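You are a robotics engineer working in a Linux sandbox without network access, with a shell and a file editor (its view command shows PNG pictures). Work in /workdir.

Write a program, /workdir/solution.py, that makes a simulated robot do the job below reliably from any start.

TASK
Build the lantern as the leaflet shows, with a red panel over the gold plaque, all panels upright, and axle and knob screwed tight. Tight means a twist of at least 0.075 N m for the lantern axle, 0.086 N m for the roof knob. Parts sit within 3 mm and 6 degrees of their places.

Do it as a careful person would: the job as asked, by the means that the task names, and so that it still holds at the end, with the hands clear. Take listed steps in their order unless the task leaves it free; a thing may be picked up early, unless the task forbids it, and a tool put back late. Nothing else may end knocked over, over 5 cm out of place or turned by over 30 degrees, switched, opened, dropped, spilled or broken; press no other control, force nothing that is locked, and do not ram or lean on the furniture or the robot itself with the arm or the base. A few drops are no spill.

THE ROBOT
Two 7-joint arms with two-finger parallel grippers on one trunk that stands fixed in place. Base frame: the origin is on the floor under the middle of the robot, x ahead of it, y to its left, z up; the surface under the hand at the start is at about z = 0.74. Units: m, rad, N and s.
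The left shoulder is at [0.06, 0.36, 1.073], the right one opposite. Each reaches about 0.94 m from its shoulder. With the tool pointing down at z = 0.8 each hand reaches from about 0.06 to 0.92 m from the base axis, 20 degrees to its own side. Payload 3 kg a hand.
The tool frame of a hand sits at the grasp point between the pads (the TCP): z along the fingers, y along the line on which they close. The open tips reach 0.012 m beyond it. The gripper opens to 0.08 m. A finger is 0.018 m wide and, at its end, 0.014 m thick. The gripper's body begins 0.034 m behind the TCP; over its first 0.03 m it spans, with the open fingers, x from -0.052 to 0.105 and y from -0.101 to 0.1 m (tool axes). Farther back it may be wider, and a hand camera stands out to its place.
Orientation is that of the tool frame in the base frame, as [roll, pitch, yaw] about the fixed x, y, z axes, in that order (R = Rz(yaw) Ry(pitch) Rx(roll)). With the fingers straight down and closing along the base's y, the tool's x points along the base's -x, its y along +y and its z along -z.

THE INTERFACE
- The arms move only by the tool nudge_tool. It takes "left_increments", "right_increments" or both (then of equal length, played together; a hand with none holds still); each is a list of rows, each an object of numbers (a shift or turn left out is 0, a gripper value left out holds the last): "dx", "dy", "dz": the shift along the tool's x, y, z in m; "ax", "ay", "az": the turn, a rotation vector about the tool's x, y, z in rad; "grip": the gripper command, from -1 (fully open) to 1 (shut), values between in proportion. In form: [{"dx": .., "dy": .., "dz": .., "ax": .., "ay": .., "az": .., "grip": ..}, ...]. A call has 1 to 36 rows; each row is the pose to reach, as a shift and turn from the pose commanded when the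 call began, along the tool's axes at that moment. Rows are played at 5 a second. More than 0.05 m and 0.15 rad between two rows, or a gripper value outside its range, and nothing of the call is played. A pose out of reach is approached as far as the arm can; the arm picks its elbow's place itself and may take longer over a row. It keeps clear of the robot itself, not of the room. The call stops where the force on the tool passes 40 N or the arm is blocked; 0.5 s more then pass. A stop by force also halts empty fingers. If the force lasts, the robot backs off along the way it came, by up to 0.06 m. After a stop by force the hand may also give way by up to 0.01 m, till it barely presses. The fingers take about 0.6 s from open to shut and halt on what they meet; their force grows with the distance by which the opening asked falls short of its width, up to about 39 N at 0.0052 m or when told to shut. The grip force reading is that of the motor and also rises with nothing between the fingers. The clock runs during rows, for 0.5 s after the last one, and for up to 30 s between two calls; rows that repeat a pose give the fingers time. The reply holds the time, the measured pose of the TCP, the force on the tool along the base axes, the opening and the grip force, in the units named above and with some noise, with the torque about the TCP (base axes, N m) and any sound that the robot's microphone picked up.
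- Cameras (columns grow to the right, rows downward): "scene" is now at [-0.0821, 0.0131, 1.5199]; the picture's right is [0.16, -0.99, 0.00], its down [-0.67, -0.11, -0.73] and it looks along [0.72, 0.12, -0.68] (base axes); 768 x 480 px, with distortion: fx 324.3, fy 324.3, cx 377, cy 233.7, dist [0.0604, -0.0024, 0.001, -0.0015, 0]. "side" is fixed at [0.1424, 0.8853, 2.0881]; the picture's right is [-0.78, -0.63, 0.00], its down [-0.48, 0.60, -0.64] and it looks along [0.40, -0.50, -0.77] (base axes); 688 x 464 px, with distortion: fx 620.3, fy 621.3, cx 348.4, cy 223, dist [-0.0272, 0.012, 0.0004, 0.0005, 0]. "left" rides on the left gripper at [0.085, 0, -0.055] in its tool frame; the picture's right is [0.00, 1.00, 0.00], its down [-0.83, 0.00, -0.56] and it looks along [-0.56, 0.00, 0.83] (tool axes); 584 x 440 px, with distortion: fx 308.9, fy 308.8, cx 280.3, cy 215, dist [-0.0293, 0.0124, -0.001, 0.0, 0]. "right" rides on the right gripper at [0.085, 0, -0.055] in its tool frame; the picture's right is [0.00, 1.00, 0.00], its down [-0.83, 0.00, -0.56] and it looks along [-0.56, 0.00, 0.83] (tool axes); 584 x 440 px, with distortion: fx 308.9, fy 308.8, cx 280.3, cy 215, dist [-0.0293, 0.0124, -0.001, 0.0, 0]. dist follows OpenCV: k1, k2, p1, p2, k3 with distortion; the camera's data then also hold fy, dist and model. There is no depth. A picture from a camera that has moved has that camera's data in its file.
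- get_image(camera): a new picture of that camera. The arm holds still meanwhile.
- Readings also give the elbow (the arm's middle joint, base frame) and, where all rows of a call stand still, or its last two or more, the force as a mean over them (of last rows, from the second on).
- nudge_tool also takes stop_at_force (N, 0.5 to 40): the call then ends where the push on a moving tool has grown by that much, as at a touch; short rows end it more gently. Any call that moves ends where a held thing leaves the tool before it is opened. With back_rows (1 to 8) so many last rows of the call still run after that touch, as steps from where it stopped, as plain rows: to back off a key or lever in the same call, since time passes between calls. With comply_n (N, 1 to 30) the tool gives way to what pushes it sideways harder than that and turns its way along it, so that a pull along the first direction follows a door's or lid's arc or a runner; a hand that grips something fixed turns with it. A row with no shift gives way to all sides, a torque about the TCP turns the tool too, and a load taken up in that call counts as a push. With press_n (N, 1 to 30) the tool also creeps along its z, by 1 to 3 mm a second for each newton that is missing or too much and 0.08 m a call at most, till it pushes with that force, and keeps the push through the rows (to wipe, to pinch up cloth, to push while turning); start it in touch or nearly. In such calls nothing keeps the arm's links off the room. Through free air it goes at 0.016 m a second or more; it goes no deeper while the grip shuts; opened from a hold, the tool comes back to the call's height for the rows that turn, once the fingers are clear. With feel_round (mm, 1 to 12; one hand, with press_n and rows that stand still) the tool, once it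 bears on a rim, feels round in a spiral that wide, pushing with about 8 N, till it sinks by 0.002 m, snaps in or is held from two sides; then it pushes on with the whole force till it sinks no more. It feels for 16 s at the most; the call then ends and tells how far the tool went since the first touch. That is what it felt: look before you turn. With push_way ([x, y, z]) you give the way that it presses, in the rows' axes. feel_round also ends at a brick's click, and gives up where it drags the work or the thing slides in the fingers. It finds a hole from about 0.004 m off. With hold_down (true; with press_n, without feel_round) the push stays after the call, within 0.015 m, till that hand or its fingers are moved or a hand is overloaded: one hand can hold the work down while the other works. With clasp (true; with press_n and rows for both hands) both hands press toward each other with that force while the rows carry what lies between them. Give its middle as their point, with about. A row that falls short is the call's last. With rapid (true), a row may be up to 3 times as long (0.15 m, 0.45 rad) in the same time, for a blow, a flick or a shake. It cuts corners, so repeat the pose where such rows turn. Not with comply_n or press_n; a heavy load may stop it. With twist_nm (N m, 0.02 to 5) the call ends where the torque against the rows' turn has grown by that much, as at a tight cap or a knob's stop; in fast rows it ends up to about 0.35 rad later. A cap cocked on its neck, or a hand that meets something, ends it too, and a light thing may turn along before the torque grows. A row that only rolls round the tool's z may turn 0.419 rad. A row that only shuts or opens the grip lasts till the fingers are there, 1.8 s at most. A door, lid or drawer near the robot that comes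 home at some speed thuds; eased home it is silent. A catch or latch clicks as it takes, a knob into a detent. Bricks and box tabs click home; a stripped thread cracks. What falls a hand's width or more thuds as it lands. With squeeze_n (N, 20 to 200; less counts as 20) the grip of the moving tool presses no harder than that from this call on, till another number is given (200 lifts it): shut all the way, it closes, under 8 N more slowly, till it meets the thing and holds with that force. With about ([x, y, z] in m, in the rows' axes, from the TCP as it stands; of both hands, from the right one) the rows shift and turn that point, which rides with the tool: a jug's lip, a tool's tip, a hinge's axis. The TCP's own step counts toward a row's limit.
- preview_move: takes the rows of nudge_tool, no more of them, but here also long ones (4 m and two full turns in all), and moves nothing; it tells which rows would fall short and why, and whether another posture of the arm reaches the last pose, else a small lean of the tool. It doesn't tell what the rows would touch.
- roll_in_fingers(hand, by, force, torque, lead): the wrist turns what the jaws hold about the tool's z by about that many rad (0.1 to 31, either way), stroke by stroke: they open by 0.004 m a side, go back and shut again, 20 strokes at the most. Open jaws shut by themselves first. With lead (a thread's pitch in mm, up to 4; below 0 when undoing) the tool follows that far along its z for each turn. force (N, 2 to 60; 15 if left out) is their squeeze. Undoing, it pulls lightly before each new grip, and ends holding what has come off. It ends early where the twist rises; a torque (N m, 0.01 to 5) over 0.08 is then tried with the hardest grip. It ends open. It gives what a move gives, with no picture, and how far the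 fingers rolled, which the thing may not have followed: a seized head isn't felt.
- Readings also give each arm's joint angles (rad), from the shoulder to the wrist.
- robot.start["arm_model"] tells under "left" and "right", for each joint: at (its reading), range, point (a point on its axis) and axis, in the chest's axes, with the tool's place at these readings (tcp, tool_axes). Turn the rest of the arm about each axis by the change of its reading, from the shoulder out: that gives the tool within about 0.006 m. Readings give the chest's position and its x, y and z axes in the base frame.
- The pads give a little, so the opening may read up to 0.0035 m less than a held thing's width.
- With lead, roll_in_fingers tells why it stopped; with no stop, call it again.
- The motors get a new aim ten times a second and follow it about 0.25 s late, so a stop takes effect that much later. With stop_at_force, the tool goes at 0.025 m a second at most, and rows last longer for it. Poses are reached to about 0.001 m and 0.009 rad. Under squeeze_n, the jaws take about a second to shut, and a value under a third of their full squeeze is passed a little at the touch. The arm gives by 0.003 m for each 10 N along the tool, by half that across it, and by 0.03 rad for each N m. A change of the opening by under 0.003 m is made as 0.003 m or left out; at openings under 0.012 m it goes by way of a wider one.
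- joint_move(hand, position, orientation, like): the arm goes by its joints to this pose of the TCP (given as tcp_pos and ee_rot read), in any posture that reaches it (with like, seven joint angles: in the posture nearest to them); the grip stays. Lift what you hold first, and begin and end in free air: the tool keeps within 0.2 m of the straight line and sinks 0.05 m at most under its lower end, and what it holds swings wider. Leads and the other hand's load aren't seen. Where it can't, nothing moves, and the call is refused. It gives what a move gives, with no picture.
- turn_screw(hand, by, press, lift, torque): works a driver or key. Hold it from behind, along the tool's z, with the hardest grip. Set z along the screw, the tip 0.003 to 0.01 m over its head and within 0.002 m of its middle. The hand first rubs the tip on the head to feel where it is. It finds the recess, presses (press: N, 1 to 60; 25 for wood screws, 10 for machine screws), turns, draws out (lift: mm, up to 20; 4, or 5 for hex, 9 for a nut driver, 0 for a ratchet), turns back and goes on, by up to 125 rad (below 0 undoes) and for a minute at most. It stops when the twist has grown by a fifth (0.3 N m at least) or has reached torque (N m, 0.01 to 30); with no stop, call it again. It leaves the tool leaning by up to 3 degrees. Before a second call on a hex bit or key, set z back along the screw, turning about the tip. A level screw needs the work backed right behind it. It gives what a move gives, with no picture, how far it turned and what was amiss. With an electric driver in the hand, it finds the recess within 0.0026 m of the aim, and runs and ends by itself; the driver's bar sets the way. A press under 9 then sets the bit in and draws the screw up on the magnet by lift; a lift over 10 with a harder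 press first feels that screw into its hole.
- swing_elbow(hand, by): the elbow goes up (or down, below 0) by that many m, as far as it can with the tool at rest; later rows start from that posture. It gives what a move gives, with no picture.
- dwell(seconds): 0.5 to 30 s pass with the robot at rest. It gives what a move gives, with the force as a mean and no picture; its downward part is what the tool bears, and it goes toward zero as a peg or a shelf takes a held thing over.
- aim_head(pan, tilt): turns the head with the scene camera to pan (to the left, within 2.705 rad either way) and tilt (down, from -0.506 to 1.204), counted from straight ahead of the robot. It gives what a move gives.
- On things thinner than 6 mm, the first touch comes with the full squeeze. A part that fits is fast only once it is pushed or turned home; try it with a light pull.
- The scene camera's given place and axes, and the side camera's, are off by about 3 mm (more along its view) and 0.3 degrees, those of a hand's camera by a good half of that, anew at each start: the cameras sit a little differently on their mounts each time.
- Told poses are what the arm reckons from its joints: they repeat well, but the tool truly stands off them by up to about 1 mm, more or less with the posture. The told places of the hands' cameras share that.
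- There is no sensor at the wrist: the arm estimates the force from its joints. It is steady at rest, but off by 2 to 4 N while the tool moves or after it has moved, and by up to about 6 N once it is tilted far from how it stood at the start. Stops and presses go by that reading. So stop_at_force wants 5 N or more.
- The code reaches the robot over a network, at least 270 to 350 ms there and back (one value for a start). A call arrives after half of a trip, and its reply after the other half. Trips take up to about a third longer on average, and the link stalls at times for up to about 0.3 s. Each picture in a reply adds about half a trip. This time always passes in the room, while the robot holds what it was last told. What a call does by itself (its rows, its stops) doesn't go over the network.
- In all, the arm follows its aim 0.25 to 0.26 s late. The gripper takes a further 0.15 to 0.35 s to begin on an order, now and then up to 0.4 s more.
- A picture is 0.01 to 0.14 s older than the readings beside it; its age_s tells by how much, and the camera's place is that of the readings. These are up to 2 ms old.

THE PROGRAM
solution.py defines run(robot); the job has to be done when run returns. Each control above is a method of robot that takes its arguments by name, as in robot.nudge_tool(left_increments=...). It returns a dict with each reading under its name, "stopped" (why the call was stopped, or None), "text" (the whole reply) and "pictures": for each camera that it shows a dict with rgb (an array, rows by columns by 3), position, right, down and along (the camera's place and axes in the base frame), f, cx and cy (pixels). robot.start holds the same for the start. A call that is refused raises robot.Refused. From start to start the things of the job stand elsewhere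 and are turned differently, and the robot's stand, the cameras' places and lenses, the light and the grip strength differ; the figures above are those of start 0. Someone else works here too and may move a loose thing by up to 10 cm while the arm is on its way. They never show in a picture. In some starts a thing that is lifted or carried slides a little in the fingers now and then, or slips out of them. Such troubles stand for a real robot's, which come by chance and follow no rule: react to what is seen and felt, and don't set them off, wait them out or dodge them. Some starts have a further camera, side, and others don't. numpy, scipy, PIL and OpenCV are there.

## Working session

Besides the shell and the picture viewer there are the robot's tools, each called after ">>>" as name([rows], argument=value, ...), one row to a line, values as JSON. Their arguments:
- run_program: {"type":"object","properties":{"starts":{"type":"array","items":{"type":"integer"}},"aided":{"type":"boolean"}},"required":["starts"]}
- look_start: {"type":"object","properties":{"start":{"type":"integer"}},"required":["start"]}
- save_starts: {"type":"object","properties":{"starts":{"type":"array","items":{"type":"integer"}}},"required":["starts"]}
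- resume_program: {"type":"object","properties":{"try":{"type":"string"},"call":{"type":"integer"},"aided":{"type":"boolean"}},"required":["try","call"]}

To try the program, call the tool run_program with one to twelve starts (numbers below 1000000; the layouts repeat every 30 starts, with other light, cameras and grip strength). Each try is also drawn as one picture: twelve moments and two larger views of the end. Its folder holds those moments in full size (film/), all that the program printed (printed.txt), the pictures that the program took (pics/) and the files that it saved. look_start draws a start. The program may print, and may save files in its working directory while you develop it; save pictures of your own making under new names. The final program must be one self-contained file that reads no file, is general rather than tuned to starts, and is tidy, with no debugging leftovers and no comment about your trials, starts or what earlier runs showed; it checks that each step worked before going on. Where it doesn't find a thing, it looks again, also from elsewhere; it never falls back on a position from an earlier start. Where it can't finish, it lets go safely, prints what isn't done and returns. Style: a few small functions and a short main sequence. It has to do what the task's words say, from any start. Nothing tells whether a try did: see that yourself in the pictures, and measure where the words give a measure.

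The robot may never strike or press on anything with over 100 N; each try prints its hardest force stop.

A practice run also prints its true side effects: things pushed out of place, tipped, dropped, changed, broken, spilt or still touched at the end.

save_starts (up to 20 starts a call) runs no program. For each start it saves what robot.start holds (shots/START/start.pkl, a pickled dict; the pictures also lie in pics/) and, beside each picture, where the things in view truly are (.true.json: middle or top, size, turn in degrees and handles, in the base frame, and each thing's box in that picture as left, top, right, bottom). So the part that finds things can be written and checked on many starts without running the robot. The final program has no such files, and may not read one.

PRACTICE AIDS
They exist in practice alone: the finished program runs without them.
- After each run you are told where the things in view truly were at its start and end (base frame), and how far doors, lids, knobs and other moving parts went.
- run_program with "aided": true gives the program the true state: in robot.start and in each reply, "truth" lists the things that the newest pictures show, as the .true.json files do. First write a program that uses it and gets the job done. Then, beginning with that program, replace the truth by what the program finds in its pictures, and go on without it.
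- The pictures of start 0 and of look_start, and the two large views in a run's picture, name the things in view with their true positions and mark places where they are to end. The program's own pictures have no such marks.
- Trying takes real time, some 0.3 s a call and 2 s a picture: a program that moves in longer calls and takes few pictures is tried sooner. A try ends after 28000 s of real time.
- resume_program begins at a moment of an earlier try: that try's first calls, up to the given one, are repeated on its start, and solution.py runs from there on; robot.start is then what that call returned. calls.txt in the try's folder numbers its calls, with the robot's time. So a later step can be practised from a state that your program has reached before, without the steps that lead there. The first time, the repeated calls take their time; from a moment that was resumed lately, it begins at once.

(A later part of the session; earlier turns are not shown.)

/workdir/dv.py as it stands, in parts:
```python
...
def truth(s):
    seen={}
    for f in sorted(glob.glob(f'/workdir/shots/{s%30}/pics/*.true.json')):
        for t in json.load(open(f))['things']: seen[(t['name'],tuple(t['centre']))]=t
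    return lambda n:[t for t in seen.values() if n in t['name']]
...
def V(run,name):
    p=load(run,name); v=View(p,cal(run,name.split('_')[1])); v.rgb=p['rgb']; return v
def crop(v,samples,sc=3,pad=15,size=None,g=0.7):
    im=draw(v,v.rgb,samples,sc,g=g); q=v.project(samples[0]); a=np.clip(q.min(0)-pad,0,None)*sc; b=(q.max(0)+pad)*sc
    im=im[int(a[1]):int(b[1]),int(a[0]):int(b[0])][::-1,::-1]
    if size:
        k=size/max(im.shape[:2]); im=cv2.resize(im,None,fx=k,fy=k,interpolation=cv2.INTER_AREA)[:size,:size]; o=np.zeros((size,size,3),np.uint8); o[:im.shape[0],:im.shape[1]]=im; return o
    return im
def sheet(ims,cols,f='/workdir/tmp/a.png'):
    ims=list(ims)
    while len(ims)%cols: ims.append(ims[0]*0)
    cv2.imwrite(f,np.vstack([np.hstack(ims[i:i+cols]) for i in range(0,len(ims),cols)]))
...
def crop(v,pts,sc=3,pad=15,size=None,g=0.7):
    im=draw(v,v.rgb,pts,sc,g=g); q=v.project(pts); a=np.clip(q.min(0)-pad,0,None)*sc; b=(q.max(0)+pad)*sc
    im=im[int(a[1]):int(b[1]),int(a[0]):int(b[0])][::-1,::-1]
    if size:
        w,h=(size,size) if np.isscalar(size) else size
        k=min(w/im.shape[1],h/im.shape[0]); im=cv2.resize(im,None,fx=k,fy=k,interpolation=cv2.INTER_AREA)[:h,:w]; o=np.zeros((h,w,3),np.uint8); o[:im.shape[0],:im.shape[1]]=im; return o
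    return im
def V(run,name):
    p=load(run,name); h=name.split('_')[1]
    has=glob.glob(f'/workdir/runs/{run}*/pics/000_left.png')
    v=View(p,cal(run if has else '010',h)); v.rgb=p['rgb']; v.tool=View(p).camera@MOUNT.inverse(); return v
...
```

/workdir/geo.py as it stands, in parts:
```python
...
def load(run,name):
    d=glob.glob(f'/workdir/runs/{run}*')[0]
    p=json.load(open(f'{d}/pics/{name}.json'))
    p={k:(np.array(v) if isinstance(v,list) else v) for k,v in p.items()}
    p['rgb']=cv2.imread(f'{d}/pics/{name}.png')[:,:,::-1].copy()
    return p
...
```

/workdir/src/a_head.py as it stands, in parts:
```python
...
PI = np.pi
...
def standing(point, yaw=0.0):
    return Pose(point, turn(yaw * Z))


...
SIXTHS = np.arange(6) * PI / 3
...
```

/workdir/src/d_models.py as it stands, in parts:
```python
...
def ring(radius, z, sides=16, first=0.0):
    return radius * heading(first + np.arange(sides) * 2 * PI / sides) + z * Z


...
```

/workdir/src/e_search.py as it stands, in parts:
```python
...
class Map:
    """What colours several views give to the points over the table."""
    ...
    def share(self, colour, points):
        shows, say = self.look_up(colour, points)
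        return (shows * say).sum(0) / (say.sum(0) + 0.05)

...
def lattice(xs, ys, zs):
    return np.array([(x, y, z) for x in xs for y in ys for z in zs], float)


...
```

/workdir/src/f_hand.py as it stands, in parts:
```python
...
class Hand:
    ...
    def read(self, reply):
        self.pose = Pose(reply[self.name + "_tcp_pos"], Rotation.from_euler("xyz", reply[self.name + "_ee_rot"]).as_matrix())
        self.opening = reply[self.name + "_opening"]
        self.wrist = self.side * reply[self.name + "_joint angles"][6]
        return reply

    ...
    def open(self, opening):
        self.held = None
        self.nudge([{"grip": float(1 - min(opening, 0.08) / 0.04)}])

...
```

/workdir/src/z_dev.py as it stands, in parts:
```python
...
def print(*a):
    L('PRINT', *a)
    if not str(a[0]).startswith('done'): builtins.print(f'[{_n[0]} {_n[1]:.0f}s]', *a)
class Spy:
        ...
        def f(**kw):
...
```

```bash
cd /workdir && cat src/j_steps.py src/k_main.py src/z_dev.py build.py lg.py dv.py
```

```text
# ---------------------------------------------------------------- the steps

AXLE_TOP = 0.2095  # over the table, as are the heights below


def on_axis(z, yaws=ROUND):
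    return [standing((0, 0, z), yaw) for yaw in yaws]


def take_for(scene, part, seats):
    """Takes a part so that it can be put on one of these seats; gives the hand and that seat."""
    hand, grip, place = scene.plan(part, [scene.base.pose @ seat for seat in seats])
    take(scene, part, hand, grip)
    return hand, scene.base.pose.inverse() @ place


def working_spot(scene):
    """Where the base should stand for both hands to reach all round it, with a clear way there."""
    here = scene.base.pose.p
    reach = np.max([norm(GRID[..., :2] - hand.shoulder[:2]) for hand in scene.hands], 0)
    if reach[cells(here[None])] < 0.695:
        return here
    gap = distance_to(relief([thing for thing in scene.others(scene.base) if thing.name in ("block", "comb", "roof")]) > 0)
    spots = GRID.reshape(-1, 3)
    narrowest = np.min([gap[cells(here + part * (spots - here))] for part in np.linspace(0.15, 1, 12)], 0).reshape(gap.shape)
    cost = (norm(GRID[..., :2] - here[:2]) + 8 * (reach - 0.675).clip(0) + 6 * (0.135 - gap).clip(0)
            + 40 * (0.115 - narrowest).clip(0) + 40 * (0.1 - scene.table_edge).clip(0))
    return at(spots[cost.argmin()], TABLE)


def slide_base(scene, goal):
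    """Draws the base over the table with the shut fingertips on its top."""
    base, room = scene.base, Room(scene.others(scene.base))
    way = at(goal - base.pose.p, 0)
    first = base.pose.p + 0.05 * unit(way) + 0.022 * Z

    def tips_at(point, yaw, lean):
        return Pose(point + (0.012 * np.cos(lean) + 0.009 * np.sin(lean)) * Z, down(yaw, lean))

    def cost(hand, yaw, lean):
        poses = [tips_at(first + part * way, yaw, lean) for part in (0, 0.5, 1)]
        return sum(room.cost(hand, pose, 0) for pose in poses) + 3 * abs(hand.twist(poses[0]) - hand.twist(poses[2]))
    hand, yaw, lean = min(((hand, yaw, lean) for hand in scene.hands for yaw in ROUND for lean in (0, 0.3, 0.55)), key=lambda x: cost(*x))
    if cost(hand, yaw, lean) == np.inf:
        raise Trouble("no hand gets at the base")
    touch = tips_at(first, yaw, lean)
    scene.travel(hand, touch.shifted(0.015 * Z), 0)
    if not hand.move(touch.shifted(-0.006 * Z), stop_at_force=6):
        raise Trouble("the fingers missed the base")
    pressed = Pose(at(touch.p, hand.pose.p[2] - 0.004), touch.R)
    hand.move(pressed, pressed.shifted(way), touch.shifted(way + 0.004 * Z), touch.shifted(way + 0.03 * Z), pace=0.014)
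    scene.put(base, base.pose.shifted(way))


def bring_base_near(scene):
    for _ in range(3):
        here, goal = scene.base.pose.p, working_spot(scene)
        if norm((goal - here)[:2]) < 0.015:
            return
        off_way = distance_to_way(here, goal)
        for part in map(scene.things.get, ("drum", "lamp", "knob")):
            if off_way[cells(part.pose.p[None])] < min(0.155, norm((part.pose.p - here)[:2]) - 0.005):
                if part.name == "knob":
                    part.pose, _ = fit_knob([look_over(scene, part, 0.085)], part, part.pose @ (0, 0, 0.014))
                shift(scene, part, same_way_up(part, free_spots(scene, part, off_way > 0.19)))
        slide_base(scene, goal)
        survey(scene)


def fit_axle(scene):
    axle = scene.things["axle"]
    hand, seat = take_for(scene, axle, on_axis(0.022))
    line_up(scene, hand, seat, 0.038, 0.012, base_shape)
    lower(scene, hand, 0.024, 0.004)
    screw(scene, hand, axle, seat, 0.125)


def thread_on(scene, name, z, hover):
    """Threads a part on the axle as far as the gripper can go, and lets it slide home."""
    part = scene.things[name]
    low = AXLE_TOP - 0.026 - part.grips[0].p[2]
    hand, seat = take_for(scene, part, on_axis(low))
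    line_up(scene, hand, seat, AXLE_TOP, hover, group((base_shape, Pose((0, 0, 0))), (partial(tip_shape, low=0.06), Pose(0.022 * Z))))
    lower(scene, hand, low, 0.004)
    release(scene, hand, standing((0, 0, z)), 0.07)
    check_seated(scene, hand, part)


def next_of(scene, kind):
    """Of the parts of this kind that are left, the one nearest to the robot."""
    return min((part for part in scene.things.values() if part.name.startswith(kind) and not part.seat), key=lambda part: part.pose.p[0])


def set_post(scene, socket):
    post, angle = next_of(scene, "post"), SIXTHS[socket]
    hand, seat = take_for(scene, post, [standing(at(SOCKET * heading(angle), 0.01), angle + a) for a in SIXTHS[::2]])
    line_up(scene, hand, seat, 0.022, 0.012, base_shape)
    lower(scene, hand, 0.01)
    release(scene, hand, seat)
    check_seated(scene, hand, post)


def set_panel(scene, colour, side):
    panel, angle = next_of(scene, colour), SIXTHS[side] + PI / 6
    middle, low = SOCKET * 0.866 * heading(angle), AXLE_TOP - 0.027 - 0.113
    hand, seat = take_for(scene, panel, [standing(at(middle, low), angle + a) for a in (PI / 2, -PI / 2)])
    posts = [(post_shape, part.seat) for part in scene.things.values() if "post" in part.name and norm((part.seat.p - middle)[:2]) < 0.05]
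    line_up(scene, hand, seat, 0.149, 0.02, group((base_shape, Pose((0, 0, 0))), *posts))
    lower(scene, hand, low, 0.004)
    release(scene, hand, Pose(at(middle, 0.023), seat.R), 0.04)
    check_seated(scene, hand, panel)


def lantern_top(scene):
    posts = [(post_shape, part.seat) for part in scene.things.values() if "post" in part.name]
    return group((partial(tip_shape, low=0.12), Pose(0.022 * Z)), *posts)


def put_roof(scene):
    roof = scene.things["roof"]
    hand, grip, place = scene.plan(roof, [scene.base.pose @ seat for seat in on_axis(0.1395, SIXTHS)])
    seat = scene.base.pose.inverse() @ place
    scene.travel(hand, (place @ grip).shifted(0.06 * Z), 0.05)
    see_lantern(scene, hand, hand.look(), lantern_top(scene), AXLE_TOP * Z)
    take(scene, roof, hand, grip)
    line_up(scene, hand, seat, AXLE_TOP, 0.015, None)
    lower(scene, hand, 0.1395)
    release(scene, hand, seat, 0.09)
    check_seated(scene, hand, roof)


def stand_up(scene, knob):
    """Turns the lying knob nearly upright, in a grip that leans one way at first and the other way after."""
    grips = [Pose((-0.004, 0, 0.013), down(yaw, lean)) for yaw, lean in ((PI, 1.03), (0, -0.73))]
    spots = free_spots(scene, knob)
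    places = [standing(spot + 0.0025 * Z, yaw) @ Pose((0, 0, 0), turn(0.19 * Y)) for spot in spots for yaw in ROUND[::2]]
    try:
        hand, grip, place = scene.plan(knob, places, grips)
    except Trouble:
        room = Room(scene.others(knob))
        handy = sorted(same_way_up(knob, spots), key=lambda pose: min(room.cost(hand, pose @ grips[0], 0.043) for hand in scene.hands))
        return shift(scene, knob, handy[:6])
    take(scene, knob, hand, grip)
    set_down(scene, hand, place)


def screw_knob(scene):
    knob, roof = scene.things["knob"], scene.things["roof"]
    for _ in range(5):
        knob.pose, share = fit_knob([look_over(scene, knob, 0.085)], knob, knob.pose @ (0, 0, 0.014))
        if share < 0.4:
            raise Trouble("the knob isn't seen where it was")
        if not is_lying(knob):
            break
        stand_up(scene, knob)
    else:
        raise Trouble("the knob doesn't stand up")
    hand, seat = take_for(scene, knob, on_axis(0.1945))
    line_up(scene, hand, seat, AXLE_TOP, 0.025, group((roof_shape, roof.seat), (partial(tip_shape, low=0.174), Pose(0.022 * Z))))
    lower(scene, hand, AXLE_TOP - 0.003, 0.004)
    screw(scene, hand, knob, seat, 0.2)


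# ---------------------------------------------------------------- the job

def clear_hands(scene):
    for hand in scene.hands:
        scene.cross(hand, Pose((0.42, 0.5 * hand.side, 1.12), down(0)))


def attempt(scene, step):
    for tries_left in (2, 1, 0):
        try:
            return step(scene)
        except Trouble as trouble:
            print("trouble:", trouble)
            if not tries_left or any(hand.held for hand in scene.hands):
                raise
            for hand in scene.hands:
                if hand.pose.p[2] < 1.0:
                    hand.open(hand.opening + 0.01)
            survey(scene)


def run(robot):
    scene = Scene(robot)
    steps = [("finding the parts", survey), ("bringing the base within reach", bring_base_near), ("axle", fit_axle),
             ("lamp", partial(thread_on, name="lamp", z=0.022, hover=0.04)),
             ("drum", partial(thread_on, name="drum", z=0.063, hover=0.03))]
    steps += [(f"post {k + 1}", partial(set_post, socket=k)) for k in range(6)]
    steps += [(f"{colour} panel on side {k + 1}", partial(set_panel, colour=colour, side=k))
              for colour, sides in (("red", (0, 2, 4)), ("yellow", (1, 3, 5))) for k in sides]
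    steps += [("roof", put_roof), ("knob", screw_knob)]
    while steps:
        try:
            attempt(scene, steps[0][1])
        except (Trouble, robot.Refused) as trouble:
            print(f"Stopped: {trouble}. Not done:", ", ".join(name for name, _ in steps))
            break
        print("done:", steps.pop(0)[0])
    clear_hands(scene)
# dev logging (written to log.txt, never part of the final build)
import sys, time, pickle, traceback, builtins
np.set_printoptions(precision=4, suppress=True, linewidth=200)
_log = open('log.txt', 'w'); _n = [0, 0.0]; _truth = {}
def L(*a): builtins.print(f'[{_n[0]} {_n[1]:.0f}s]', *a, file=_log, flush=True)
def print(*a):
    L('PRINT', *a)
    if not str(a[0]).startswith('done'): builtins.print(f'[{_n[0]} {_n[1]:.0f}s]', *a)
class Spy:
    def __init__(s, r): s.r = r; s.start = r.start; s.Refused = r.Refused
    def __getattr__(s, k):
        def f(**kw):
            _n[0] += 1
            try: rep = getattr(s.r, k)(**kw)
            except s.Refused as e: L(k, 'REFUSED', e); raise
            _n[1] = rep.get('time', _n[1])
            for t in rep.get('truth', []) or []: _truth[(t['name'], _n[0], tuple(t['centre']))] = t
            if k == 'get_image': L('pic', kw['camera']); return rep
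            h = kw.get('hand') or ('left' if 'left_increments' in kw else 'right')
            rows = kw.get(h + '_increments', [])
            o = {a: b for a, b in kw.items() if 'increments' not in a and a not in ('hand', 'push_way')}
            ex = [l[:110] for l in rep['text'].split('\n') if l and not l.startswith(('left_', 'right_', 'time', 'chest', 'head', 'stopped')) and 'joints allow' not in l and 'stops so far' not in l]
            L(k[:5], h[0], len(rows), o or '', rep[h + '_tcp_pos'], 'F', rep[h + '_ft_force'], 'o', rep[h + '_opening'], (rep['stopped'] or '')[:120], *ex)
            return rep
        return f
def _wrapfit(name):
    f = globals()[name]
    def g(views, shape, pose, *a, **k):
        r = f(views, shape, pose, *a, **k)
        if name == 'best_fit':
            nm = getattr(shape, '__name__', None) or getattr(getattr(shape, 'func', None), '__name__', '')
            L('  fit', sys._getframe(1).f_code.co_name, nm, r[0].p, 'd', ((r[0].p - pose.p) * 1e3).round(1), (rotvec(r[0].R @ pose.R.T) * 1e3).round(), f'share {r[1]:.2f}')
        else: L('  knob', r[0].p, r[0].R[:, 2].round(2), f'share {r[1]:.2f}')
        return r
    globals()[name] = g
_wrapfit('best_fit'); _wrapfit('fit_knob')
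_search = Map.search
def _s(self, probes, yaws, allowed=1):
    r = _search(self, probes, yaws, allowed); L('  search', [k for k, v in LOOKS.items() if v[0] is probes], r[0].p, f'yaw {r[0].yaw:.2f} score {r[1]:.2f}'); return r
Map.search = _s
_plan = Scene.plan
def _p(self, part, places, *a, **k):
    t = time.time(); h, g, p = _plan(self, part, places, *a, **k); room = Room(self.others(part)); w = part.width + .018
    L('  plan', part.name, h.name, 'twists %.2f %.2f' % (h.twist(part.pose @ g), h.twist(p @ g)), 'stretch %.3f %.3f' % (h.stretch(part.pose @ g), h.stretch(p @ g)), 'cost %.1f %.1f' % (room.cost(h, part.pose @ g, w), room.cost(h, p @ g, w)), 'lean %.2f' % np.arccos(-(part.pose @ g).R[2, 2].clip(-1, 1)), p.p, f'{time.time() - t:.1f}s')
    return h, g, p
Scene.plan = _p
_attempt = attempt
def attempt(scene, step):
    try: pickle.dump(({k: (t.pose and (t.pose.p, t.pose.R), t.slot, t.seat and (t.seat.p, t.seat.R)) for k, t in scene.things.items()}, [h.camera_error for h in scene.hands]), open(f'state_{_n[0]:04d}.pkl', 'wb'))
    except Exception as e: L('no state', e)
    return _attempt(scene, step)
_run = run
def run(robot):
    try: _run(Spy(robot))
    except Exception: L(traceback.format_exc()); raise
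    finally: builtins.print('end at call', _n[0], 'time', _n[1])
import glob,sys
s=''.join(open(f).read() for f in sorted(glob.glob('/workdir/src/[a-y]_*.py')))
if 'dev' in sys.argv: s+='\n\n'+open('/workdir/src/z_dev.py').read()
open('/workdir/solution.py','w').write(s); compile(s,'s','exec'); print(len(s.split('\n')),'lines')
import sys,glob,re
# lg.py RUN first last [regex]
f=glob.glob(f'/workdir/runs/{sys.argv[1]}*/log.txt')[0]; a,b=int(sys.argv[2]),int(sys.argv[3]); n=0
for l in open(f):
    m=re.match(r'\[(\d+) ',l); n=int(m.group(1)) if m else n
    if a<=n<=b and (len(sys.argv)<5 or re.search(sys.argv[4],l)) and ' pic ' not in l:
        l=re.sub(r'stopped in row (\d+) \(\w+ hand\): the force on the tool changed by as much.*',r'TOUCH\1',l.rstrip())
        l=re.sub(r' +',' ',l).replace('[ ','[').replace(' ]',']').replace("'",'').replace('stop_at_force','sf').replace('0.','.').replace('-. ','0 ').replace('_shape','').replace('fit_standing','st').replace(', ',' ')
        print(l[:210])
import pickle,glob,json,re,sys,time
for f in sorted(glob.glob('/workdir/src/[a-y]_*.py')): exec(compile(open(f).read(),f,'exec'))
from geo import load
np.set_printoptions(precision=4,suppress=True,linewidth=160)
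def truth(s):
    seen={}
    for f in sorted(glob.glob(f'/workdir/shots/{s%30}/pics/*.true.json')):
        for t in json.load(open(f))['things']: seen[(t['name'],tuple(t['centre']))]=t
    return lambda n:[t for t in seen.values() if n in t['name']]
def draw(v,rgb,samples,sc=2,col=(0,255,0),im=None,g=0.7):
    if im is None: im=cv2.resize((255*(rgb[:,:,::-1]/255.)**g).astype(np.uint8),None,fx=sc,fy=sc,interpolation=cv2.INTER_CUBIC)
    for q,s in zip(v.project(samples[0]),samples[3]):
        if s: cv2.circle(im,(int((q[0]+.5)*sc*16-8),int((q[1]+.5)*sc*16-8)),16,col,-1,cv2.LINE_AA,4)
    return im
import functools
@functools.cache
def cal(run,hand): return camera_error(load(run,'000_'+hand)) if hand in('left','right') else np.zeros(3)
def V(run,name):
    p=load(run,name); v=View(p,cal(run,name.split('_')[1])); v.rgb=p['rgb']; return v
def crop(v,samples,sc=3,pad=15,size=None,g=0.7):
    im=draw(v,v.rgb,samples,sc,g=g); q=v.project(samples[0]); a=np.clip(q.min(0)-pad,0,None)*sc; b=(q.max(0)+pad)*sc
    im=im[int(a[1]):int(b[1]),int(a[0]):int(b[0])][::-1,::-1]
    if size:
        k=size/max(im.shape[:2]); im=cv2.resize(im,None,fx=k,fy=k,interpolation=cv2.INTER_AREA)[:size,:size]; o=np.zeros((size,size,3),np.uint8); o[:im.shape[0],:im.shape[1]]=im; return o
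    return im
def sheet(ims,cols,f='/workdir/tmp/a.png'):
    ims=list(ims)
    while len(ims)%cols: ims.append(ims[0]*0)
    cv2.imwrite(f,np.vstack([np.hstack(ims[i:i+cols]) for i in range(0,len(ims),cols)]))
def samples(shape,pose,v):
    pts=np.concatenate([e[0] for e in shape(pose.inverse()@v.camera.p)]); return pose@pts
def draw(v,rgb,pts,sc=2,col=(0,255,0),im=None,g=0.7):
    if im is None: im=cv2.resize((255*(rgb[:,:,::-1]/255.)**g).astype(np.uint8),None,fx=sc,fy=sc,interpolation=cv2.INTER_CUBIC)
    for q in v.project(pts): cv2.circle(im,(int((q[0]+.5)*sc*16-8),int((q[1]+.5)*sc*16-8)),18,col,-1,cv2.LINE_AA,4)
    return im
def crop(v,pts,sc=3,pad=15,size=None,g=0.7):
    im=draw(v,v.rgb,pts,sc,g=g); q=v.project(pts); a=np.clip(q.min(0)-pad,0,None)*sc; b=(q.max(0)+pad)*sc
    im=im[int(a[1]):int(b[1]),int(a[0]):int(b[0])][::-1,::-1]
    if size:
        w,h=(size,size) if np.isscalar(size) else size
        k=min(w/im.shape[1],h/im.shape[0]); im=cv2.resize(im,None,fx=k,fy=k,interpolation=cv2.INTER_AREA)[:h,:w]; o=np.zeros((h,w,3),np.uint8); o[:im.shape[0],:im.shape[1]]=im; return o
    return im
def V(run,name):
    p=load(run,name); h=name.split('_')[1]
    has=glob.glob(f'/workdir/runs/{run}*/pics/000_left.png')
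    v=View(p,cal(run if has else '010',h)); v.rgb=p['rgb']; v.tool=View(p).camera@MOUNT.inverse(); return v
def tilt(P): return rotvec(P.R)
def gfit(groups,shape,k0,ks,reaches=(5,3,3,2,2,2)):
    """groups: [(views,pose,spread)]; shape(eye,k). joint fit of shape params and poses"""
    k0=np.array(k0,float); ks=np.array(ks,float); n=len(k0); N=n+6*len(groups); x=np.zeros(N)
    def P(i,x):
        _,pose,sp=groups[i]; y=x[n+6*i:n+6*i+6]*np.array(sp); return Pose(pose.p+y[:3],turn(y[3:])@pose.R)
    for reach in reaches:
        J=[];G=[];W=[]
        for i,(views,_,_) in enumerate(groups):
            now=P(i,x)
            for v in views:
                eye=now.inverse()@v.camera.p
                def S(x): return list(map(np.concatenate,zip(*shape(eye,k0+x[:n]*ks))))
                pts,tg,c=S(x); nr,gap,w,seen=find_edges(v,now@pts,tg@now.R.T,c,reach); q=v.project(now@pts)
                j=np.zeros((len(pts),N))
                for a in list(range(n))+list(range(n+6*i,n+6*i+6)):
                    y=x.copy(); y[a]+=1e-3; p2=S(y)[0] if a<n else pts
                    if p2.shape==pts.shape: j[:,a]=((v.project(P(i,y)@p2)-q)*nr).sum(1)*1e3
                J.append(j);G.append(gap);W.append(w)
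        J=np.vstack(J);G=np.concatenate(G);W=np.concatenate(W); st=np.zeros(N)
        for sc in (.6,.4,.25,.2):
            t=W/(1+((G-J@st)/(sc*reach))**2)**2/2; H=(J.T*t)@J+np.eye(N); st=np.linalg.solve(H,(J.T*t)@G-x)
        x=x+st
    print('k',k0+x[:n]*ks,'sd mm',np.sqrt(np.diag(np.linalg.inv(H)))[:n]*ks*1e3,'share',round(W[abs(G)<1.2].sum()/len(W),2))
    return k0+x[:n]*ks,[P(i,x) for i in range(len(groups))]
MOUNT = Pose((0.085, 0, -0.0555), turn((-0.4675, -0.4675, 1.5202)))
def camera_error(picture):
    view = View(picture); tool = view.camera @ MOUNT.inverse()
    found, _ = best_fit([view], pads_shape, tool, [0.003] * 3 + [0] * 3, tool)
    return (tool.p - found.p) @ view.camera.R
```

```bash
cd /workdir
python lg.py 023_start49 0 400 'roll|PRINT|plan|height_over|see_held|see_lant' | cut -c1-200 | head -60; echo; python lg.py 023_start42 0 400 | cut -c1-170
```

```text
[5 4s] PRINT done: finding the parts
[5 4s] plan drum right twists -.06 -.01 stretch .628 .485 cost .2 .0 lean .00 [.628 -.354 .7399] .1s
[16 28s] fit see_held drum [.6293 -.3546 .7603] d [-.3 . -.7] [. 4. -.] share .75
[16 28s] fit see_held drum [.6292 -.3546 .7602] d [-.3 . -.8] [0 6. -.] share .74
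[19 33s] plan lamp left twists .64 .56 stretch .566 .506 cost .2 .1 lean .00 [.616 .19 .7396] .1s
[30 54s] fit see_held lamp [.6163 .1904 .7612] d [.2 .2 1.3] [0 4. -.] share .91
[30 54s] fit see_held lamp [.6163 .1904 .7612] d [.2 .2 1.3] [0 5. -.] share .91
[42 84s] PRINT done: bringing the base within reach
[42 84s] plan axle left twists -.11 -.08 stretch .585 .611 cost .1 .0 lean .00 [.6583 .0047 .7622] .0s
[53 108s] fit see_held axle [.6583 .0045 .7893] d [-.1 .1 -.1] [. 1. .] share .70
[53 108s] fit see_held axle [.6529 .0083 .7921] d [-5.5 4. 2.6] [15. 22. .] share .74
[53 108s] fit see_lantern base [.659 .0068 .7406] d [.7 2.1 .4] [0 . -1.] share .92
[60 116s] fit height_over_seat axle [.6591 .0071 .7646] d [.1 .3 2.1] [-3. 2. .] share .69
[60 116s] fit height_over_seat axle [.659 .0071 .7687] d [0 .3 -.8] [-4. 1. .] share .72
[60 116s] fit height_over_seat axle [.6591 .0072 .7769] d [.1 .4 .4] [-3. 1. .] share .71
[62 184s] roll_ l 0 {by: 16 force: 60 torque: .125 lead: 1.5} [.6587 .0089 .9316] F [.7 -.1 -2.4] o .0145 fingers rolled: 16.005 strokes: 7
[63 184s] fit height_over_seat axle [.6583 .007 .7621] d [-.7 .2 -.5] [-1. 2. -.] share .78
[63 184s] fit height_over_seat axle [.6583 .0069 .7689] d [-.7 .1 -.7] [0 1. -.] share .75
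[63 184s] fit height_over_seat axle [.6584 .0069 .777] d [-.6 .1 .5] [0 1. -.] share .75
[65 250s] roll_ l 0 {by: 16 force: 60 torque: .125 lead: 1.5} [.6564 .0093 .9282] F [1.4 -1.0 -.7] o .0145 fingers rolled: 15.533 strokes: 6
[66 250s] fit height_over_seat axle [.6575 .0063 .7674] d [-1.5 -.5 4.8] [1. -4. -.] share .53
[66 250s] fit height_over_seat axle [.6576 .0061 .7676] d [-1.4 -.7 -1.9] [2. -4. .] share .51
[66 250s] fit height_over_seat axle [.6576 .0062 .7778] d [-1.4 -.6 1.3] [2. -4. -.] share .50
[69 319s] roll_ l 0 {by: 16 force: 60 torque: .125 lead: 1.5} [.6567 .0071 .9343] F [-.7 .7 -1.4] o .0143 fingers rolled: 11.624 strokes: 6
[70 319s] fit height_over_seat axle [.6586 .0072 .7647] d [-.4 .4 2.2] [-1. -1. .] share .52
[70 319s] fit height_over_seat axle [.6585 .0075 .7715] d [-.5 .7 2.] [0 0 .] share .57
[70 319s] fit height_over_seat axle [.6584 .0075 .7774] d [-.6 .7 .8] [0 0 .] share .61
[72 387s] roll_ l 0 {by: 16 force: 60 torque: .125 lead: 1.5} [.6577 .0089 .9437] F [.6 .4 -1.6] o .0141 fingers rolled: 15.533 strokes: 6
[73 387s] fit height_over_seat axle [.6584 .0063 .7622] d [-.6 -.4 -.4] [1. -1. .] share .91
[73 387s] fit height_over_seat axle [.6583 .0064 .7654] d [-.7 -.4 -4.2] [2. -1. .] share .78
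[73 387s] fit height_over_seat axle [.6584 .0063 .7726] d [-.6 -.5 -3.9] [2. -2. .] share .71
[76 456s] roll_ l 0 {by: 16 force: 60 torque: .125 lead: 1.5} [.6567 .0056 .9271] F [1.3 1.1 -1.3] o .0145 fingers rolled: 9.495 strokes: 7
[77 456s] fit height_over_seat axle [.6585 .0056 .7614] d [-.5 -1.1 -1.2] [3. -2. -.] share .49
[77 456s] fit height_over_seat axle [.6584 .0056 .7675] d [-.6 -1.2 -2.1] [4. -2. -.] share .53
[77 456s] fit height_over_seat axle [.6584 .0055 .7767] d [-.6 -1.3 .2] [3. -1. -.] share .55
[79 498s] roll_ l 0 {by: 16 force: 60 torque: .125 lead: 1.5} [.6588 .005 .9423] F [.1 -.2 -1.7] o .0143 the twist at the wrist rose to the torque asked for fingers rolled: 3.246 strokes: 5
[80 498s] fit height_over_seat axle [.6587 .0066 .765] d [-.3 -.2 2.4] [1. 1. .] share .70
[80 498s] fit height_over_seat axle [.6586 .0069 .7659] d [-.4 .1 -3.7] [-1. 1. -.] share .66
[80 498s] fit height_over_seat axle [.6586 .0067 .7801] d [-.4 -.1 3.6] [1. 1. .] share .66
[82 510s] roll_ l 0 {by: 2 force: 60 torque: .125 lead: 1.5} [.6592 .0057 .9306] F [1.1 .0 -1.3] o .0145 fingers rolled: 2.007 strokes: 2
[83 510s] fit height_over_seat axle [.6587 .0057 .7645] d [-.3 -1.1 1.9] [5. -1. -.] share .67
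[83 510s] fit height_over_seat axle [.6587 .0056 .7694] d [-.3 -1.2 -.1] [5. -1. .] share .67
[83 510s] fit height_over_seat axle [.6587 .0055 .7744] d [-.3 -1.2 -2.2] [5. -1. -.] share .67
[85 579s] roll_ l 0 {by: 16 force: 60 torque: .125 lead: 1.5} [.6586 .0044 .9412] F [-.8 .2 -1.4] o .0143 fingers rolled: 5.69 strokes: 7
[86 579s] fit height_over_seat axle [.6593 .0053 .7597] d [.3 -1.5 -2.8] [5. 1. -.] share .52
[86 579s] fit height_over_seat axle [.6594 .0052 .7667] d [.4 -1.6 -2.9] [5. 1. -.] share .54
[86 579s] fit height_over_seat axle [.6596 .0053 .7805] d [.6 -1.5 4.] [4. 2. -.] share .48
[88 651s] roll_ l 0 {by: 16 force: 60 torque: .125 lead: 1.5} [.6591 .0045 .9323] F [.7 -.2 -1.6] o .0145 fingers rolled: 15.533 strokes: 6
[88 651s] PRINT trouble: the axle doesnt get tight
[95 664s] plan axle left twists -.00 -.00 stretch .611 .611 cost .0 .0 lean .00 [.6573 .0028 .7625] .0s
[105 686s] fit see_held axle [.6569 .0027 .79] d [-1. .2 -.1] [0 4. .] share .74
[105 686s] fit see_held axle [.6551 .0038 .7905] d [-2.8 1.4 .4] [2. 8. .] share .79
[105 686s] fit see_lantern base [.653 -.0019 .7406] d [-4.4 -4.7 .1] [. 0 -15.] share .15
[105 686s] PRINT trouble: the lantern isnt seen where it was
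[105 686s] PRINT Stopped: the lantern isnt seen where it was. Not done: axle lamp drum post 1 post 2 post 3 post 4 post 5 post 6 red panel on side 1 red panel on side 3 red panel on side 5 yellow pane

[0 0s] fit __init__ pads [.4786 .2658 1.0466] d [-.2 .1 -3.1] [. 0 .] share .96
[0 0s] fit __init__ pads [.536 -.1424 1.0046] d [-.3 -1.6 3.3] [. 0 .] share .82
[1 2s] nudge r 8 [.6604 -.2004 1.1199] F [1.0 .7 -1.1] o .0799
[2 5s] nudge l 8 [.6599 .2801 1.1201] F [-.7 -1.1 -.8] o .0799
[5 5s] search [base] [.8 -.03 .74] yaw .44 score .97
[5 5s] fit st base [.7983 -.0303 .7395] d [-1.7 -.3 -.5] [1. 0 8.] share .83
[5 5s] search [roof] [.888 .302 .74] yaw .79 score .92
[5 5s] fit st roof [.8931 .3008 .74] d [5.1 -1.2 .] [0 . 27.] share .83
[5 5s] search [block] [.612 .31 .74] yaw -.09 score .80
[5 5s] fit st block [.6119 .3102 .7398] d [-.1 .2 -.2] [. . 8.] share .63
[5 5s] search [comb] [.732 -.338 .74] yaw -1.31 score .70
[5 5s] fit st comb [.73 -.3411 .7399] d [-2. -3.1 -.1] [. . .] share .64
[5 5s] search [drum] [.616 -.126 .74] yaw .00 score .54
[5 5s] fit st drum [.6139 -.1212 .74] d [-2.1 4.8 -.] [0 . -.] share .44
[5 5s] search [leaflet] [.948 -.29 .74] yaw .09 score .80
[5 5s] search [lamp] [.504 .246 .74] yaw .00 score .91
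[5 5s] fit st lamp [.4991 .2452 .74] d [-4.9 -.8 .] [0 . -.] share .84
[5 5s] search [knob] [.544 -.022 .74] yaw .00 score .86
[5 5s] knob [.5258 -.0311 .7521] [.96 .27 .] share .66
[6 11s] nudge l 8 [.62 .4999 1.1205] F [-1.0 -.4 -.1] o .0799
[7 14s] nudge r 7 [.6701 -.0452 1.1199] F [1.7 -.1 .2] o .0799 right hand out of reach approached as far as the arm can: row 6 (row 6: the arm is stretched; short by .025
[7 14s] PRINT trouble: the right hand doesnt reach [.72 -.02 1.12]
[8 16s] nudge r 6 [.6602 -.2004 1.1198] F [2.1 -.4 -1.0] o .0799
[9 18s] nudge l 8 [.6602 .2797 1.1194] F [.1 .2 -2.1] o .0799
[12 18s] search [base] [.8 -.03 .74] yaw .44 score .97
[12 18s] fit st base [.7982 -.03 .7396] d [-1.8 . -.4] [. 0 78.] share .84
[12 18s] fit st base [.7983 -.0301 .7392] d [-.1 .2 -.3] [. . -.] share .84
[12 18s] search [roof] [.888 .302 .74] yaw .79 score .93
[12 18s] fit st roof [.8931 .3013 .74] d [5.1 -.7 -.] [0 . 26.] share .83
[12 18s] fit st roof [.8931 .3013 .7399] d [.1 .5 -.1] [0 . -1.] share .83
[12 18s] search [block] [.612 .31 .74] yaw -.09 score .79
[12 18s] fit st block [.6121 .3107 .7399] d [.1 .7 -.1] [. . 7.] share .61
[12 18s] fit st block [.6121 .3106 .7397] d [.1 .4 -.1] [. . -1.] share .62
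[12 18s] search [comb] [.732 -.338 .74] yaw -1.31 score .70
[12 18s] fit st comb [.7298 -.341 .74] d [-2.2 -3. -.] [. . -.] share .63
[12 18s] fit st comb [.7298 -.3411 .7399] d [-.2 . -.] [. 0 -.] share .63
[12 18s] search [drum] [.612 -.122 .74] yaw .00 score .53
[12 18s] fit st drum [.6136 -.1211 .7399] d [1.6 .9 -.1] [. . -.] share .43
[12 18s] fit st drum [.6137 -.1211 .7399] d [-.2 .1 -.] [. . -.] share .43
[12 18s] search [leaflet] [.936 -.298 .74] yaw .00 score .80
[12 18s] search [lamp] [.504 .246 .74] yaw .00 score .89
[12 18s] fit st lamp [.4991 .2458 .74] d [-4.9 -.2 .] [0 . -.] share .84
[12 18s] fit st lamp [.499 .2458 .7401] d [0 .6 .] [0 . -.] share .85
[12 18s] search [knob] [.544 -.022 .74] yaw .00 score .85
[12 18s] knob [.5255 -.03 .7521] [.96 .28 .] share .65
[13 26s] nudge l 8 [.6212 .5 1.1198] F [-.3 -.4 -.8] o .0799
[14 28s] nudge r 7 [.6714 -.0449 1.1205] F [.0 .5 1.2] o .0799 right hand out of reach approached as far as the arm can: row 6 (row 6: the arm is stretched; short by .024
[14 28s] PRINT Stopped: the right hand doesnt reach [.72 -.02 1.12]. Not done: finding the parts bringing the base within reach axle lamp drum post 1 post 2 post 3 post 4
[15 30s] nudge l 8 [.4197 .5006 1.1197] F [.3 .6 -.3] o .0799
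[16 34s] nudge r 14 [.4198 -.5008 1.1203] F [.4 .3 -1.0] o .0799
```

```bash
cd /workdir && ls runs/ | tail -12; ls runs/023_start49 runs/023_start49/pics | head -80; nproc; free -g
```

```text
015_start4
016_start4
017_start4
018_start4
019_start4
020_start4
021_start22
022_start4
023_start36
023_start42
023_start48
023_start49
runs/023_start49:
calls.txt
film
film.png
log.txt
pics
printed.txt
solution.py
state_0000.pkl
state_0005.pkl
state_0042.pkl

runs/023_start49/pics:
000_left.json
000_left.png
000_right.json
000_right.png
000_scene.json
000_scene.png
000_side.json
000_side.png
003_left.json
003_left.png
004_right.json
004_right.png
005_scene.json
005_scene.png
009_right.json
009_right.png
012_right.json
012_right.png
019_right.json
019_right.png
027_left.json
027_left.png
030_left.json
030_left.png
037_left.json
037_left.png
051_left.json
051_left.png
052_right.json
052_right.png
053_scene.json
053_scene.png
057_left.json
057_left.png
060_left.json
060_left.png
067_left.json
067_left.png
075_left.json
075_left.png
079_left.json
079_left.png
083_left.json
083_left.png
088_left.json
088_left.png
092_left.json
092_left.png
097_left.json
097_left.png
101_left.json
101_left.png
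104_left.json
104_left.png
108_left.json
108_left.png
116_left.json
116_left.png
117_right.json
117_right.png
118_scene.json
118_scene.png
121_left.json
121_left.png
123_left.json
123_left.png
128_left.json
2
               total        used        free      shared  buff/cache   available
Mem:               3           0           3           0           0           3
Swap:              0           0           0
```

```bash
cd /workdir && cut -c1-230 runs/013_start4/printed.txt | head -60; cat runs/013_start4/solution.py | tail -30 | cut -c1-200
```

```text
 left t 90.1 cmd [0.6317 0.0262 0.9287] at [0.632, 0.026, 0.928] [3.14, -0.005, 1.253] F [-0.2, 1.7, 1.2] T [-0.43, -0.03, 0.18] open 0.0147 0.1 stop None
 left t 94.2 cmd [0.6317 0.0262 0.9287] at [0.632, 0.0255, 0.9285] [3.136, 0.002, -3.03] F [2.7, 1.6, 0.6] T [-0.2, 0.32, 0.01] open 0.0147 0.2 stop None
free 0.1 [-0.01, 0.05, -0.01, 0.02, 0.05, 0.05, 0.01, -0.02, 0.09, 0.03] 0.026 [2.1, -0.1, 0.2] -0.258
free -0.1 [-0.04, 0.08, 0.05, -0.05, 0.07, 0.11, 0.11, 0.06, 0.16, 0.14] 0.069 [-0.6, 1.9, 0.9] 0.674
grip left t 120.5 cmd [0.6317 0.0262 0.9287] at [0.6323, 0.0258, 0.9286] [3.14, 0.002, -3.037] F [-0.7, 2.3, 1.0] T [-0.31, 0.01, 0.13] open 0.0073 39.1 stop None
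held 0.1 [0.15, 0.16, 0.22, 0.22, 0.23, 0.14, 0.09, 0.17, 0.0, 0.1, 0.06, 0.12, 0.03, 0.04, 0.04, 0.2, 0.0, 0.07, 0.11, -0.06] 0.104 [2.2, 1.0, 1.5] -1.194
held -0.1 [-0.14, 0.04, 0.02, 0.04, 0.03, 0.08, 0.03, -0.05, 0.06, 0.09, 0.12, 0.1] 0.035 [-0.4, -0.4, 0.4] -0.079
held 0.1 [0.08, 0.06, 0.08, 0.12, 0.04, 0.07, 0.09, 0.16, 0.11, 0.18, 0.12, 0.26, 0.14, 0.25, 0.29, 0.27, 0.24, 0.23, 0.24, 0.22] 0.163 [0.2, 1.3, -0.1] -1.934
grip left t 194.9 cmd [0.6317 0.0262 0.9287] at [0.6315, 0.0257, 0.9289] [-3.141, -0.004, 0.454] F [-0.2, 1.6, -0.1] T [-0.2, 0.12, 0.12] open 0.0297 0.0 stop None
    def pic(s): return s.r.get_image(camera=s.n)
    def view(s,target,dist,yaw,pitch=0):
        R=rz(yaw)@ry(-pitch)@DOWN
        p=np.array(target)-R@AL*dist-R@CAM
        s.go(p,R,hold=1)
        return s.pic()
def both(robot,L,R,pl,Rl,pr,Rr,**kw):
    rows={}
    ds=[(a,np.r_[a.R.T@(np.array(p)-a.p),Rot.from_matrix(a.R.T@Q).as_rotvec()]) for a,p,Q in ((L,pl,Rl),(R,pr,Rr))]
    n=int(max(max(np.linalg.norm(d[:3])/0.048,np.linalg.norm(d[3:])/0.145) for a,d in ds))+1
    for a,d in ds: rows[a.n+'_increments']=[dict(zip(('dx','dy','dz','ax','ay','az'),map(float,d*(i+1)/n))) for i in range(n)]
    rep=robot.nudge_tool(**rows,**kw); L.p,L.R,R.p,R.R=np.array(pl),Rl,np.array(pr),Rr
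    L.show(rep); R.show(rep)
B=np.array([0.6319,0.026,0])
def run(robot):
    L=Arm(robot,'left'); R=Arm(robot,'right')
    show=L.show
    def sweep(tag,a,n,pic=0):
        L.show=lambda *a:None
        o=[]
        for i in range(n):
            rep=L.go(L.p,L.R@rz(a),hold=1); o.append(rep['left_torque'][2])
            if pic and i%pic==pic-1: L.pic()
        print(tag,a,o,np.mean(o).round(3),rep['left_ft_force'],rep['left_joint angles'][6]); L.show=show
    L.go(L.p,L.R@rz(-2.5)); L.go(L.p,L.R@rz(-2.0))
    sweep('free',0.1,10); sweep('free',-0.1,10)
    L.grip(0,squeeze_n=200); L.pic()
    sweep('held',0.1,20,4); sweep('held',-0.1,12,2)
    sweep('held',0.1,20,4)
    L.grip(0.03)
```

```bash
cd /workdir && sed -n 58,90p runs/023_start49/calls.txt | cut -c1-220; python - <<'E'
import pickle,glob
for s in range(30):
    d=pickle.load(open(f'/workdir/shots/{s}/start.pkl','rb'))
    if s==0: print(d.keys()); print(d['text'][:1500])
E
```

```text
58 115.3 s nudge_tool
59 116.3 s nudge_tool
60 116.6 s get_image
61 119.5 s nudge_tool
62 184.5 s roll_in_fingers
63 184.8 s get_image
64 187.2 s nudge_tool
65 249.6 s roll_in_fingers
66 249.9 s get_image
67 256.1 s nudge_tool
68 257.1 s nudge_tool
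69 319.2 s roll_in_fingers
70 319.5 s get_image
71 323.1 s nudge_tool
72 387.1 s roll_in_fingers
73 387.4 s get_image
74 393.6 s nudge_tool
75 394.6 s nudge_tool
76 456.0 s roll_in_fingers
77 456.3 s get_image
78 459.4 s nudge_tool
79 497.8 s roll_in_fingers
80 498.1 s get_image
81 500.1 s nudge_tool
82 509.9 s roll_in_fingers
83 510.2 s get_image
84 515.0 s nudge_tool
85 579.0 s roll_in_fingers
86 579.3 s get_image
87 583.7 s nudge_tool
88 650.6 s roll_in_fingers
89 652.0 s nudge_tool
90 657.7 s nudge_tool
dict_keys(['stopped', 'text', 'time', 'left_tcp_pos', 'left_ee_rot', 'left_ft_force', 'left_torque', 'left_opening', 'left_finger_force', 'left_joint angles', 'left_elbow', 'right_tcp_pos', 'right_ee_rot', 'right_ft_force', 'right_torque', 'right_opening', 'right_finger_force', 'right_joint angles', 'right_elbow', 'chest position', 'chest axes', 'head pan, tilt', 'pictures', 'arm_model'])
time: 0.0
left_tcp_pos: [0.3, 0.7046, 1.0454]
left_ee_rot: [-3.141, 0.0, -3.142]
left_ft_force: [0.0, 0.0, 0.0]
left_torque: [0.0, 0.0, 0.0]
left_opening: 0.08
left_finger_force: 0.2
left_joint angles: [-0.965, -0.356, 0.002, 2.519, 0.002, 0.979, -0.963]
left_elbow: [0.041, 0.3328, 1.3981]
right_tcp_pos: [0.647, -0.1421, 1.0611]
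right_ee_rot: [3.142, 0.0, -3.142]
right_ft_force: [0.0, 0.0, 0.0]
right_torque: [0.0, 0.0, 0.0]
right_opening: 0.08
right_finger_force: 0.1
right_joint angles: [0.286, 0.244, 0.077, 1.775, -0.021, 1.124, 0.368]
right_elbow: [0.2081, -0.3099, 1.3601]
chest position: [-0.0001, -0.0001, 1.0731]
chest axes: [[1.0, 0.0, 0.0], [0.0, 1.0, 0.0], [0.0, 0.0, 1.0]]
head pan, tilt: [0.159, 0.75]
```

```bash
cd /workdir && cat > t1.py <<'E'
from dv import *
run='023_start42'
vs=[V(run,'003_left'),V(run,'004_right'),V(run,'005_scene')]
B=standing((.7983,-.0303,.74),0.448)
ch=Map(vs)
spots = lattice((0.098, 0.1), np.linspace(-0.018, 0.018, 7), (0.013, 0.018))
print([round(float(ch.share("gold", (B @ standing((0, 0, 0), a + PI / 6) @ spots)[None]).mean()),2) for a in SIXTHS])
print(truth(42)('base'))
sheet([crop(v,B@ring(0.13,0.02,6),sc=4,size=480) for v in vs],3)
E
python t1.py
```

```text
Traceback (most recent call last):
  File "/workdir/t1.py", line 3, in <module>
    vs=[V(run,'003_left'),V(run,'004_right'),V(run,'005_scene')]
                          ~^^^^^^^^^^^^^^^^^
  File "/workdir/dv.py", line 44, in V
    p=load(run,name); h=name.split('_')[1]
  File "/workdir/geo.py", line 5, in load
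    p=json.load(open(f'{d}/pics/{name}.json'))
                ~~~~^^^^^^^^^^^^^^^^^^^^^^^^^
FileNotFoundError: [Errno 2] No such file or directory: '/workdir/runs/023_start42/pics/004_right.json'
```

View /workdir/tmp/a.png

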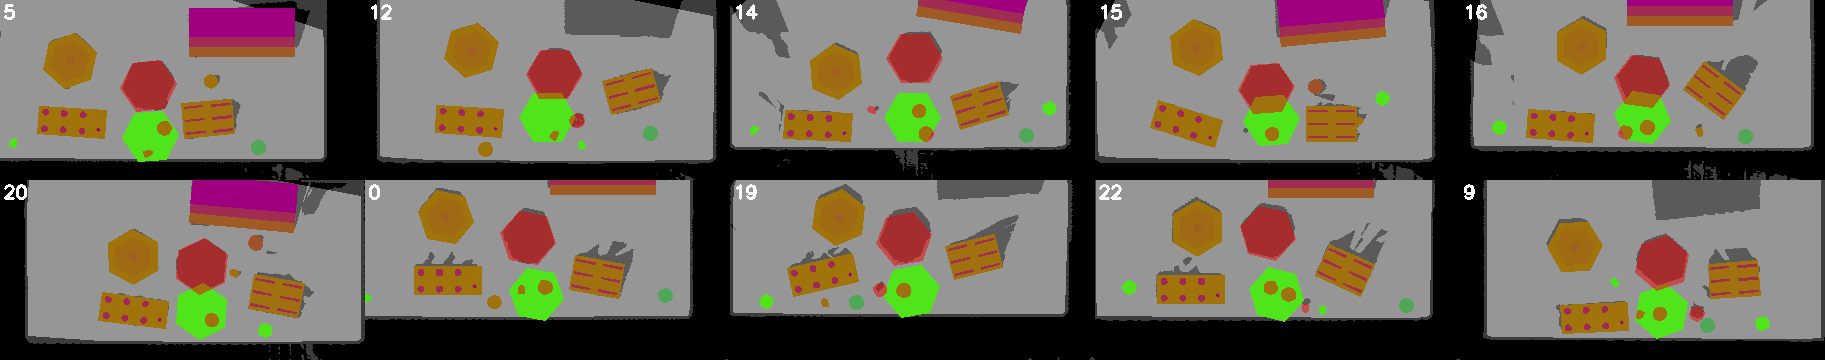

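```bash
cd /workdir && ls runs/023_start42/pics | grep png | tr '\n' ' '; python - <<'E'
import re,glob
fs=sorted(f.split('/')[-1][:-4] for f in glob.glob('/workdir/runs/023_start42/pics/*.png') if not '000_' in f)[:3]
s=open('/workdir/t1.py').read()
s=re.sub(r"vs=\[.*\]\n",f"vs=[V(run,n) for n in {fs}]\n",s,1)
open('/workdir/t1.py','w').write(s)
E
python t1.py
```

```text
000_left.png 000_right.png 000_scene.png 000_side.png 003_left.png 005_right.png 006_scene.png 013_left.png 014_right.png 015_scene.png [0.0, 0.0, 0.0, 0.0, 0.0, 0.35]
[{'name': 'lantern base', 'centre': [0.804, -0.029, 0.759], 'size': [0.22, 0.199, 0.038], 'yaw': 89.0, 'tilt': 0, 'foot_top_z': [0.74, 0.778], 'box': [246, 197, 316, 254]}]<stdin>:4: DeprecationWarning: 'count' is passed as positional argument
```

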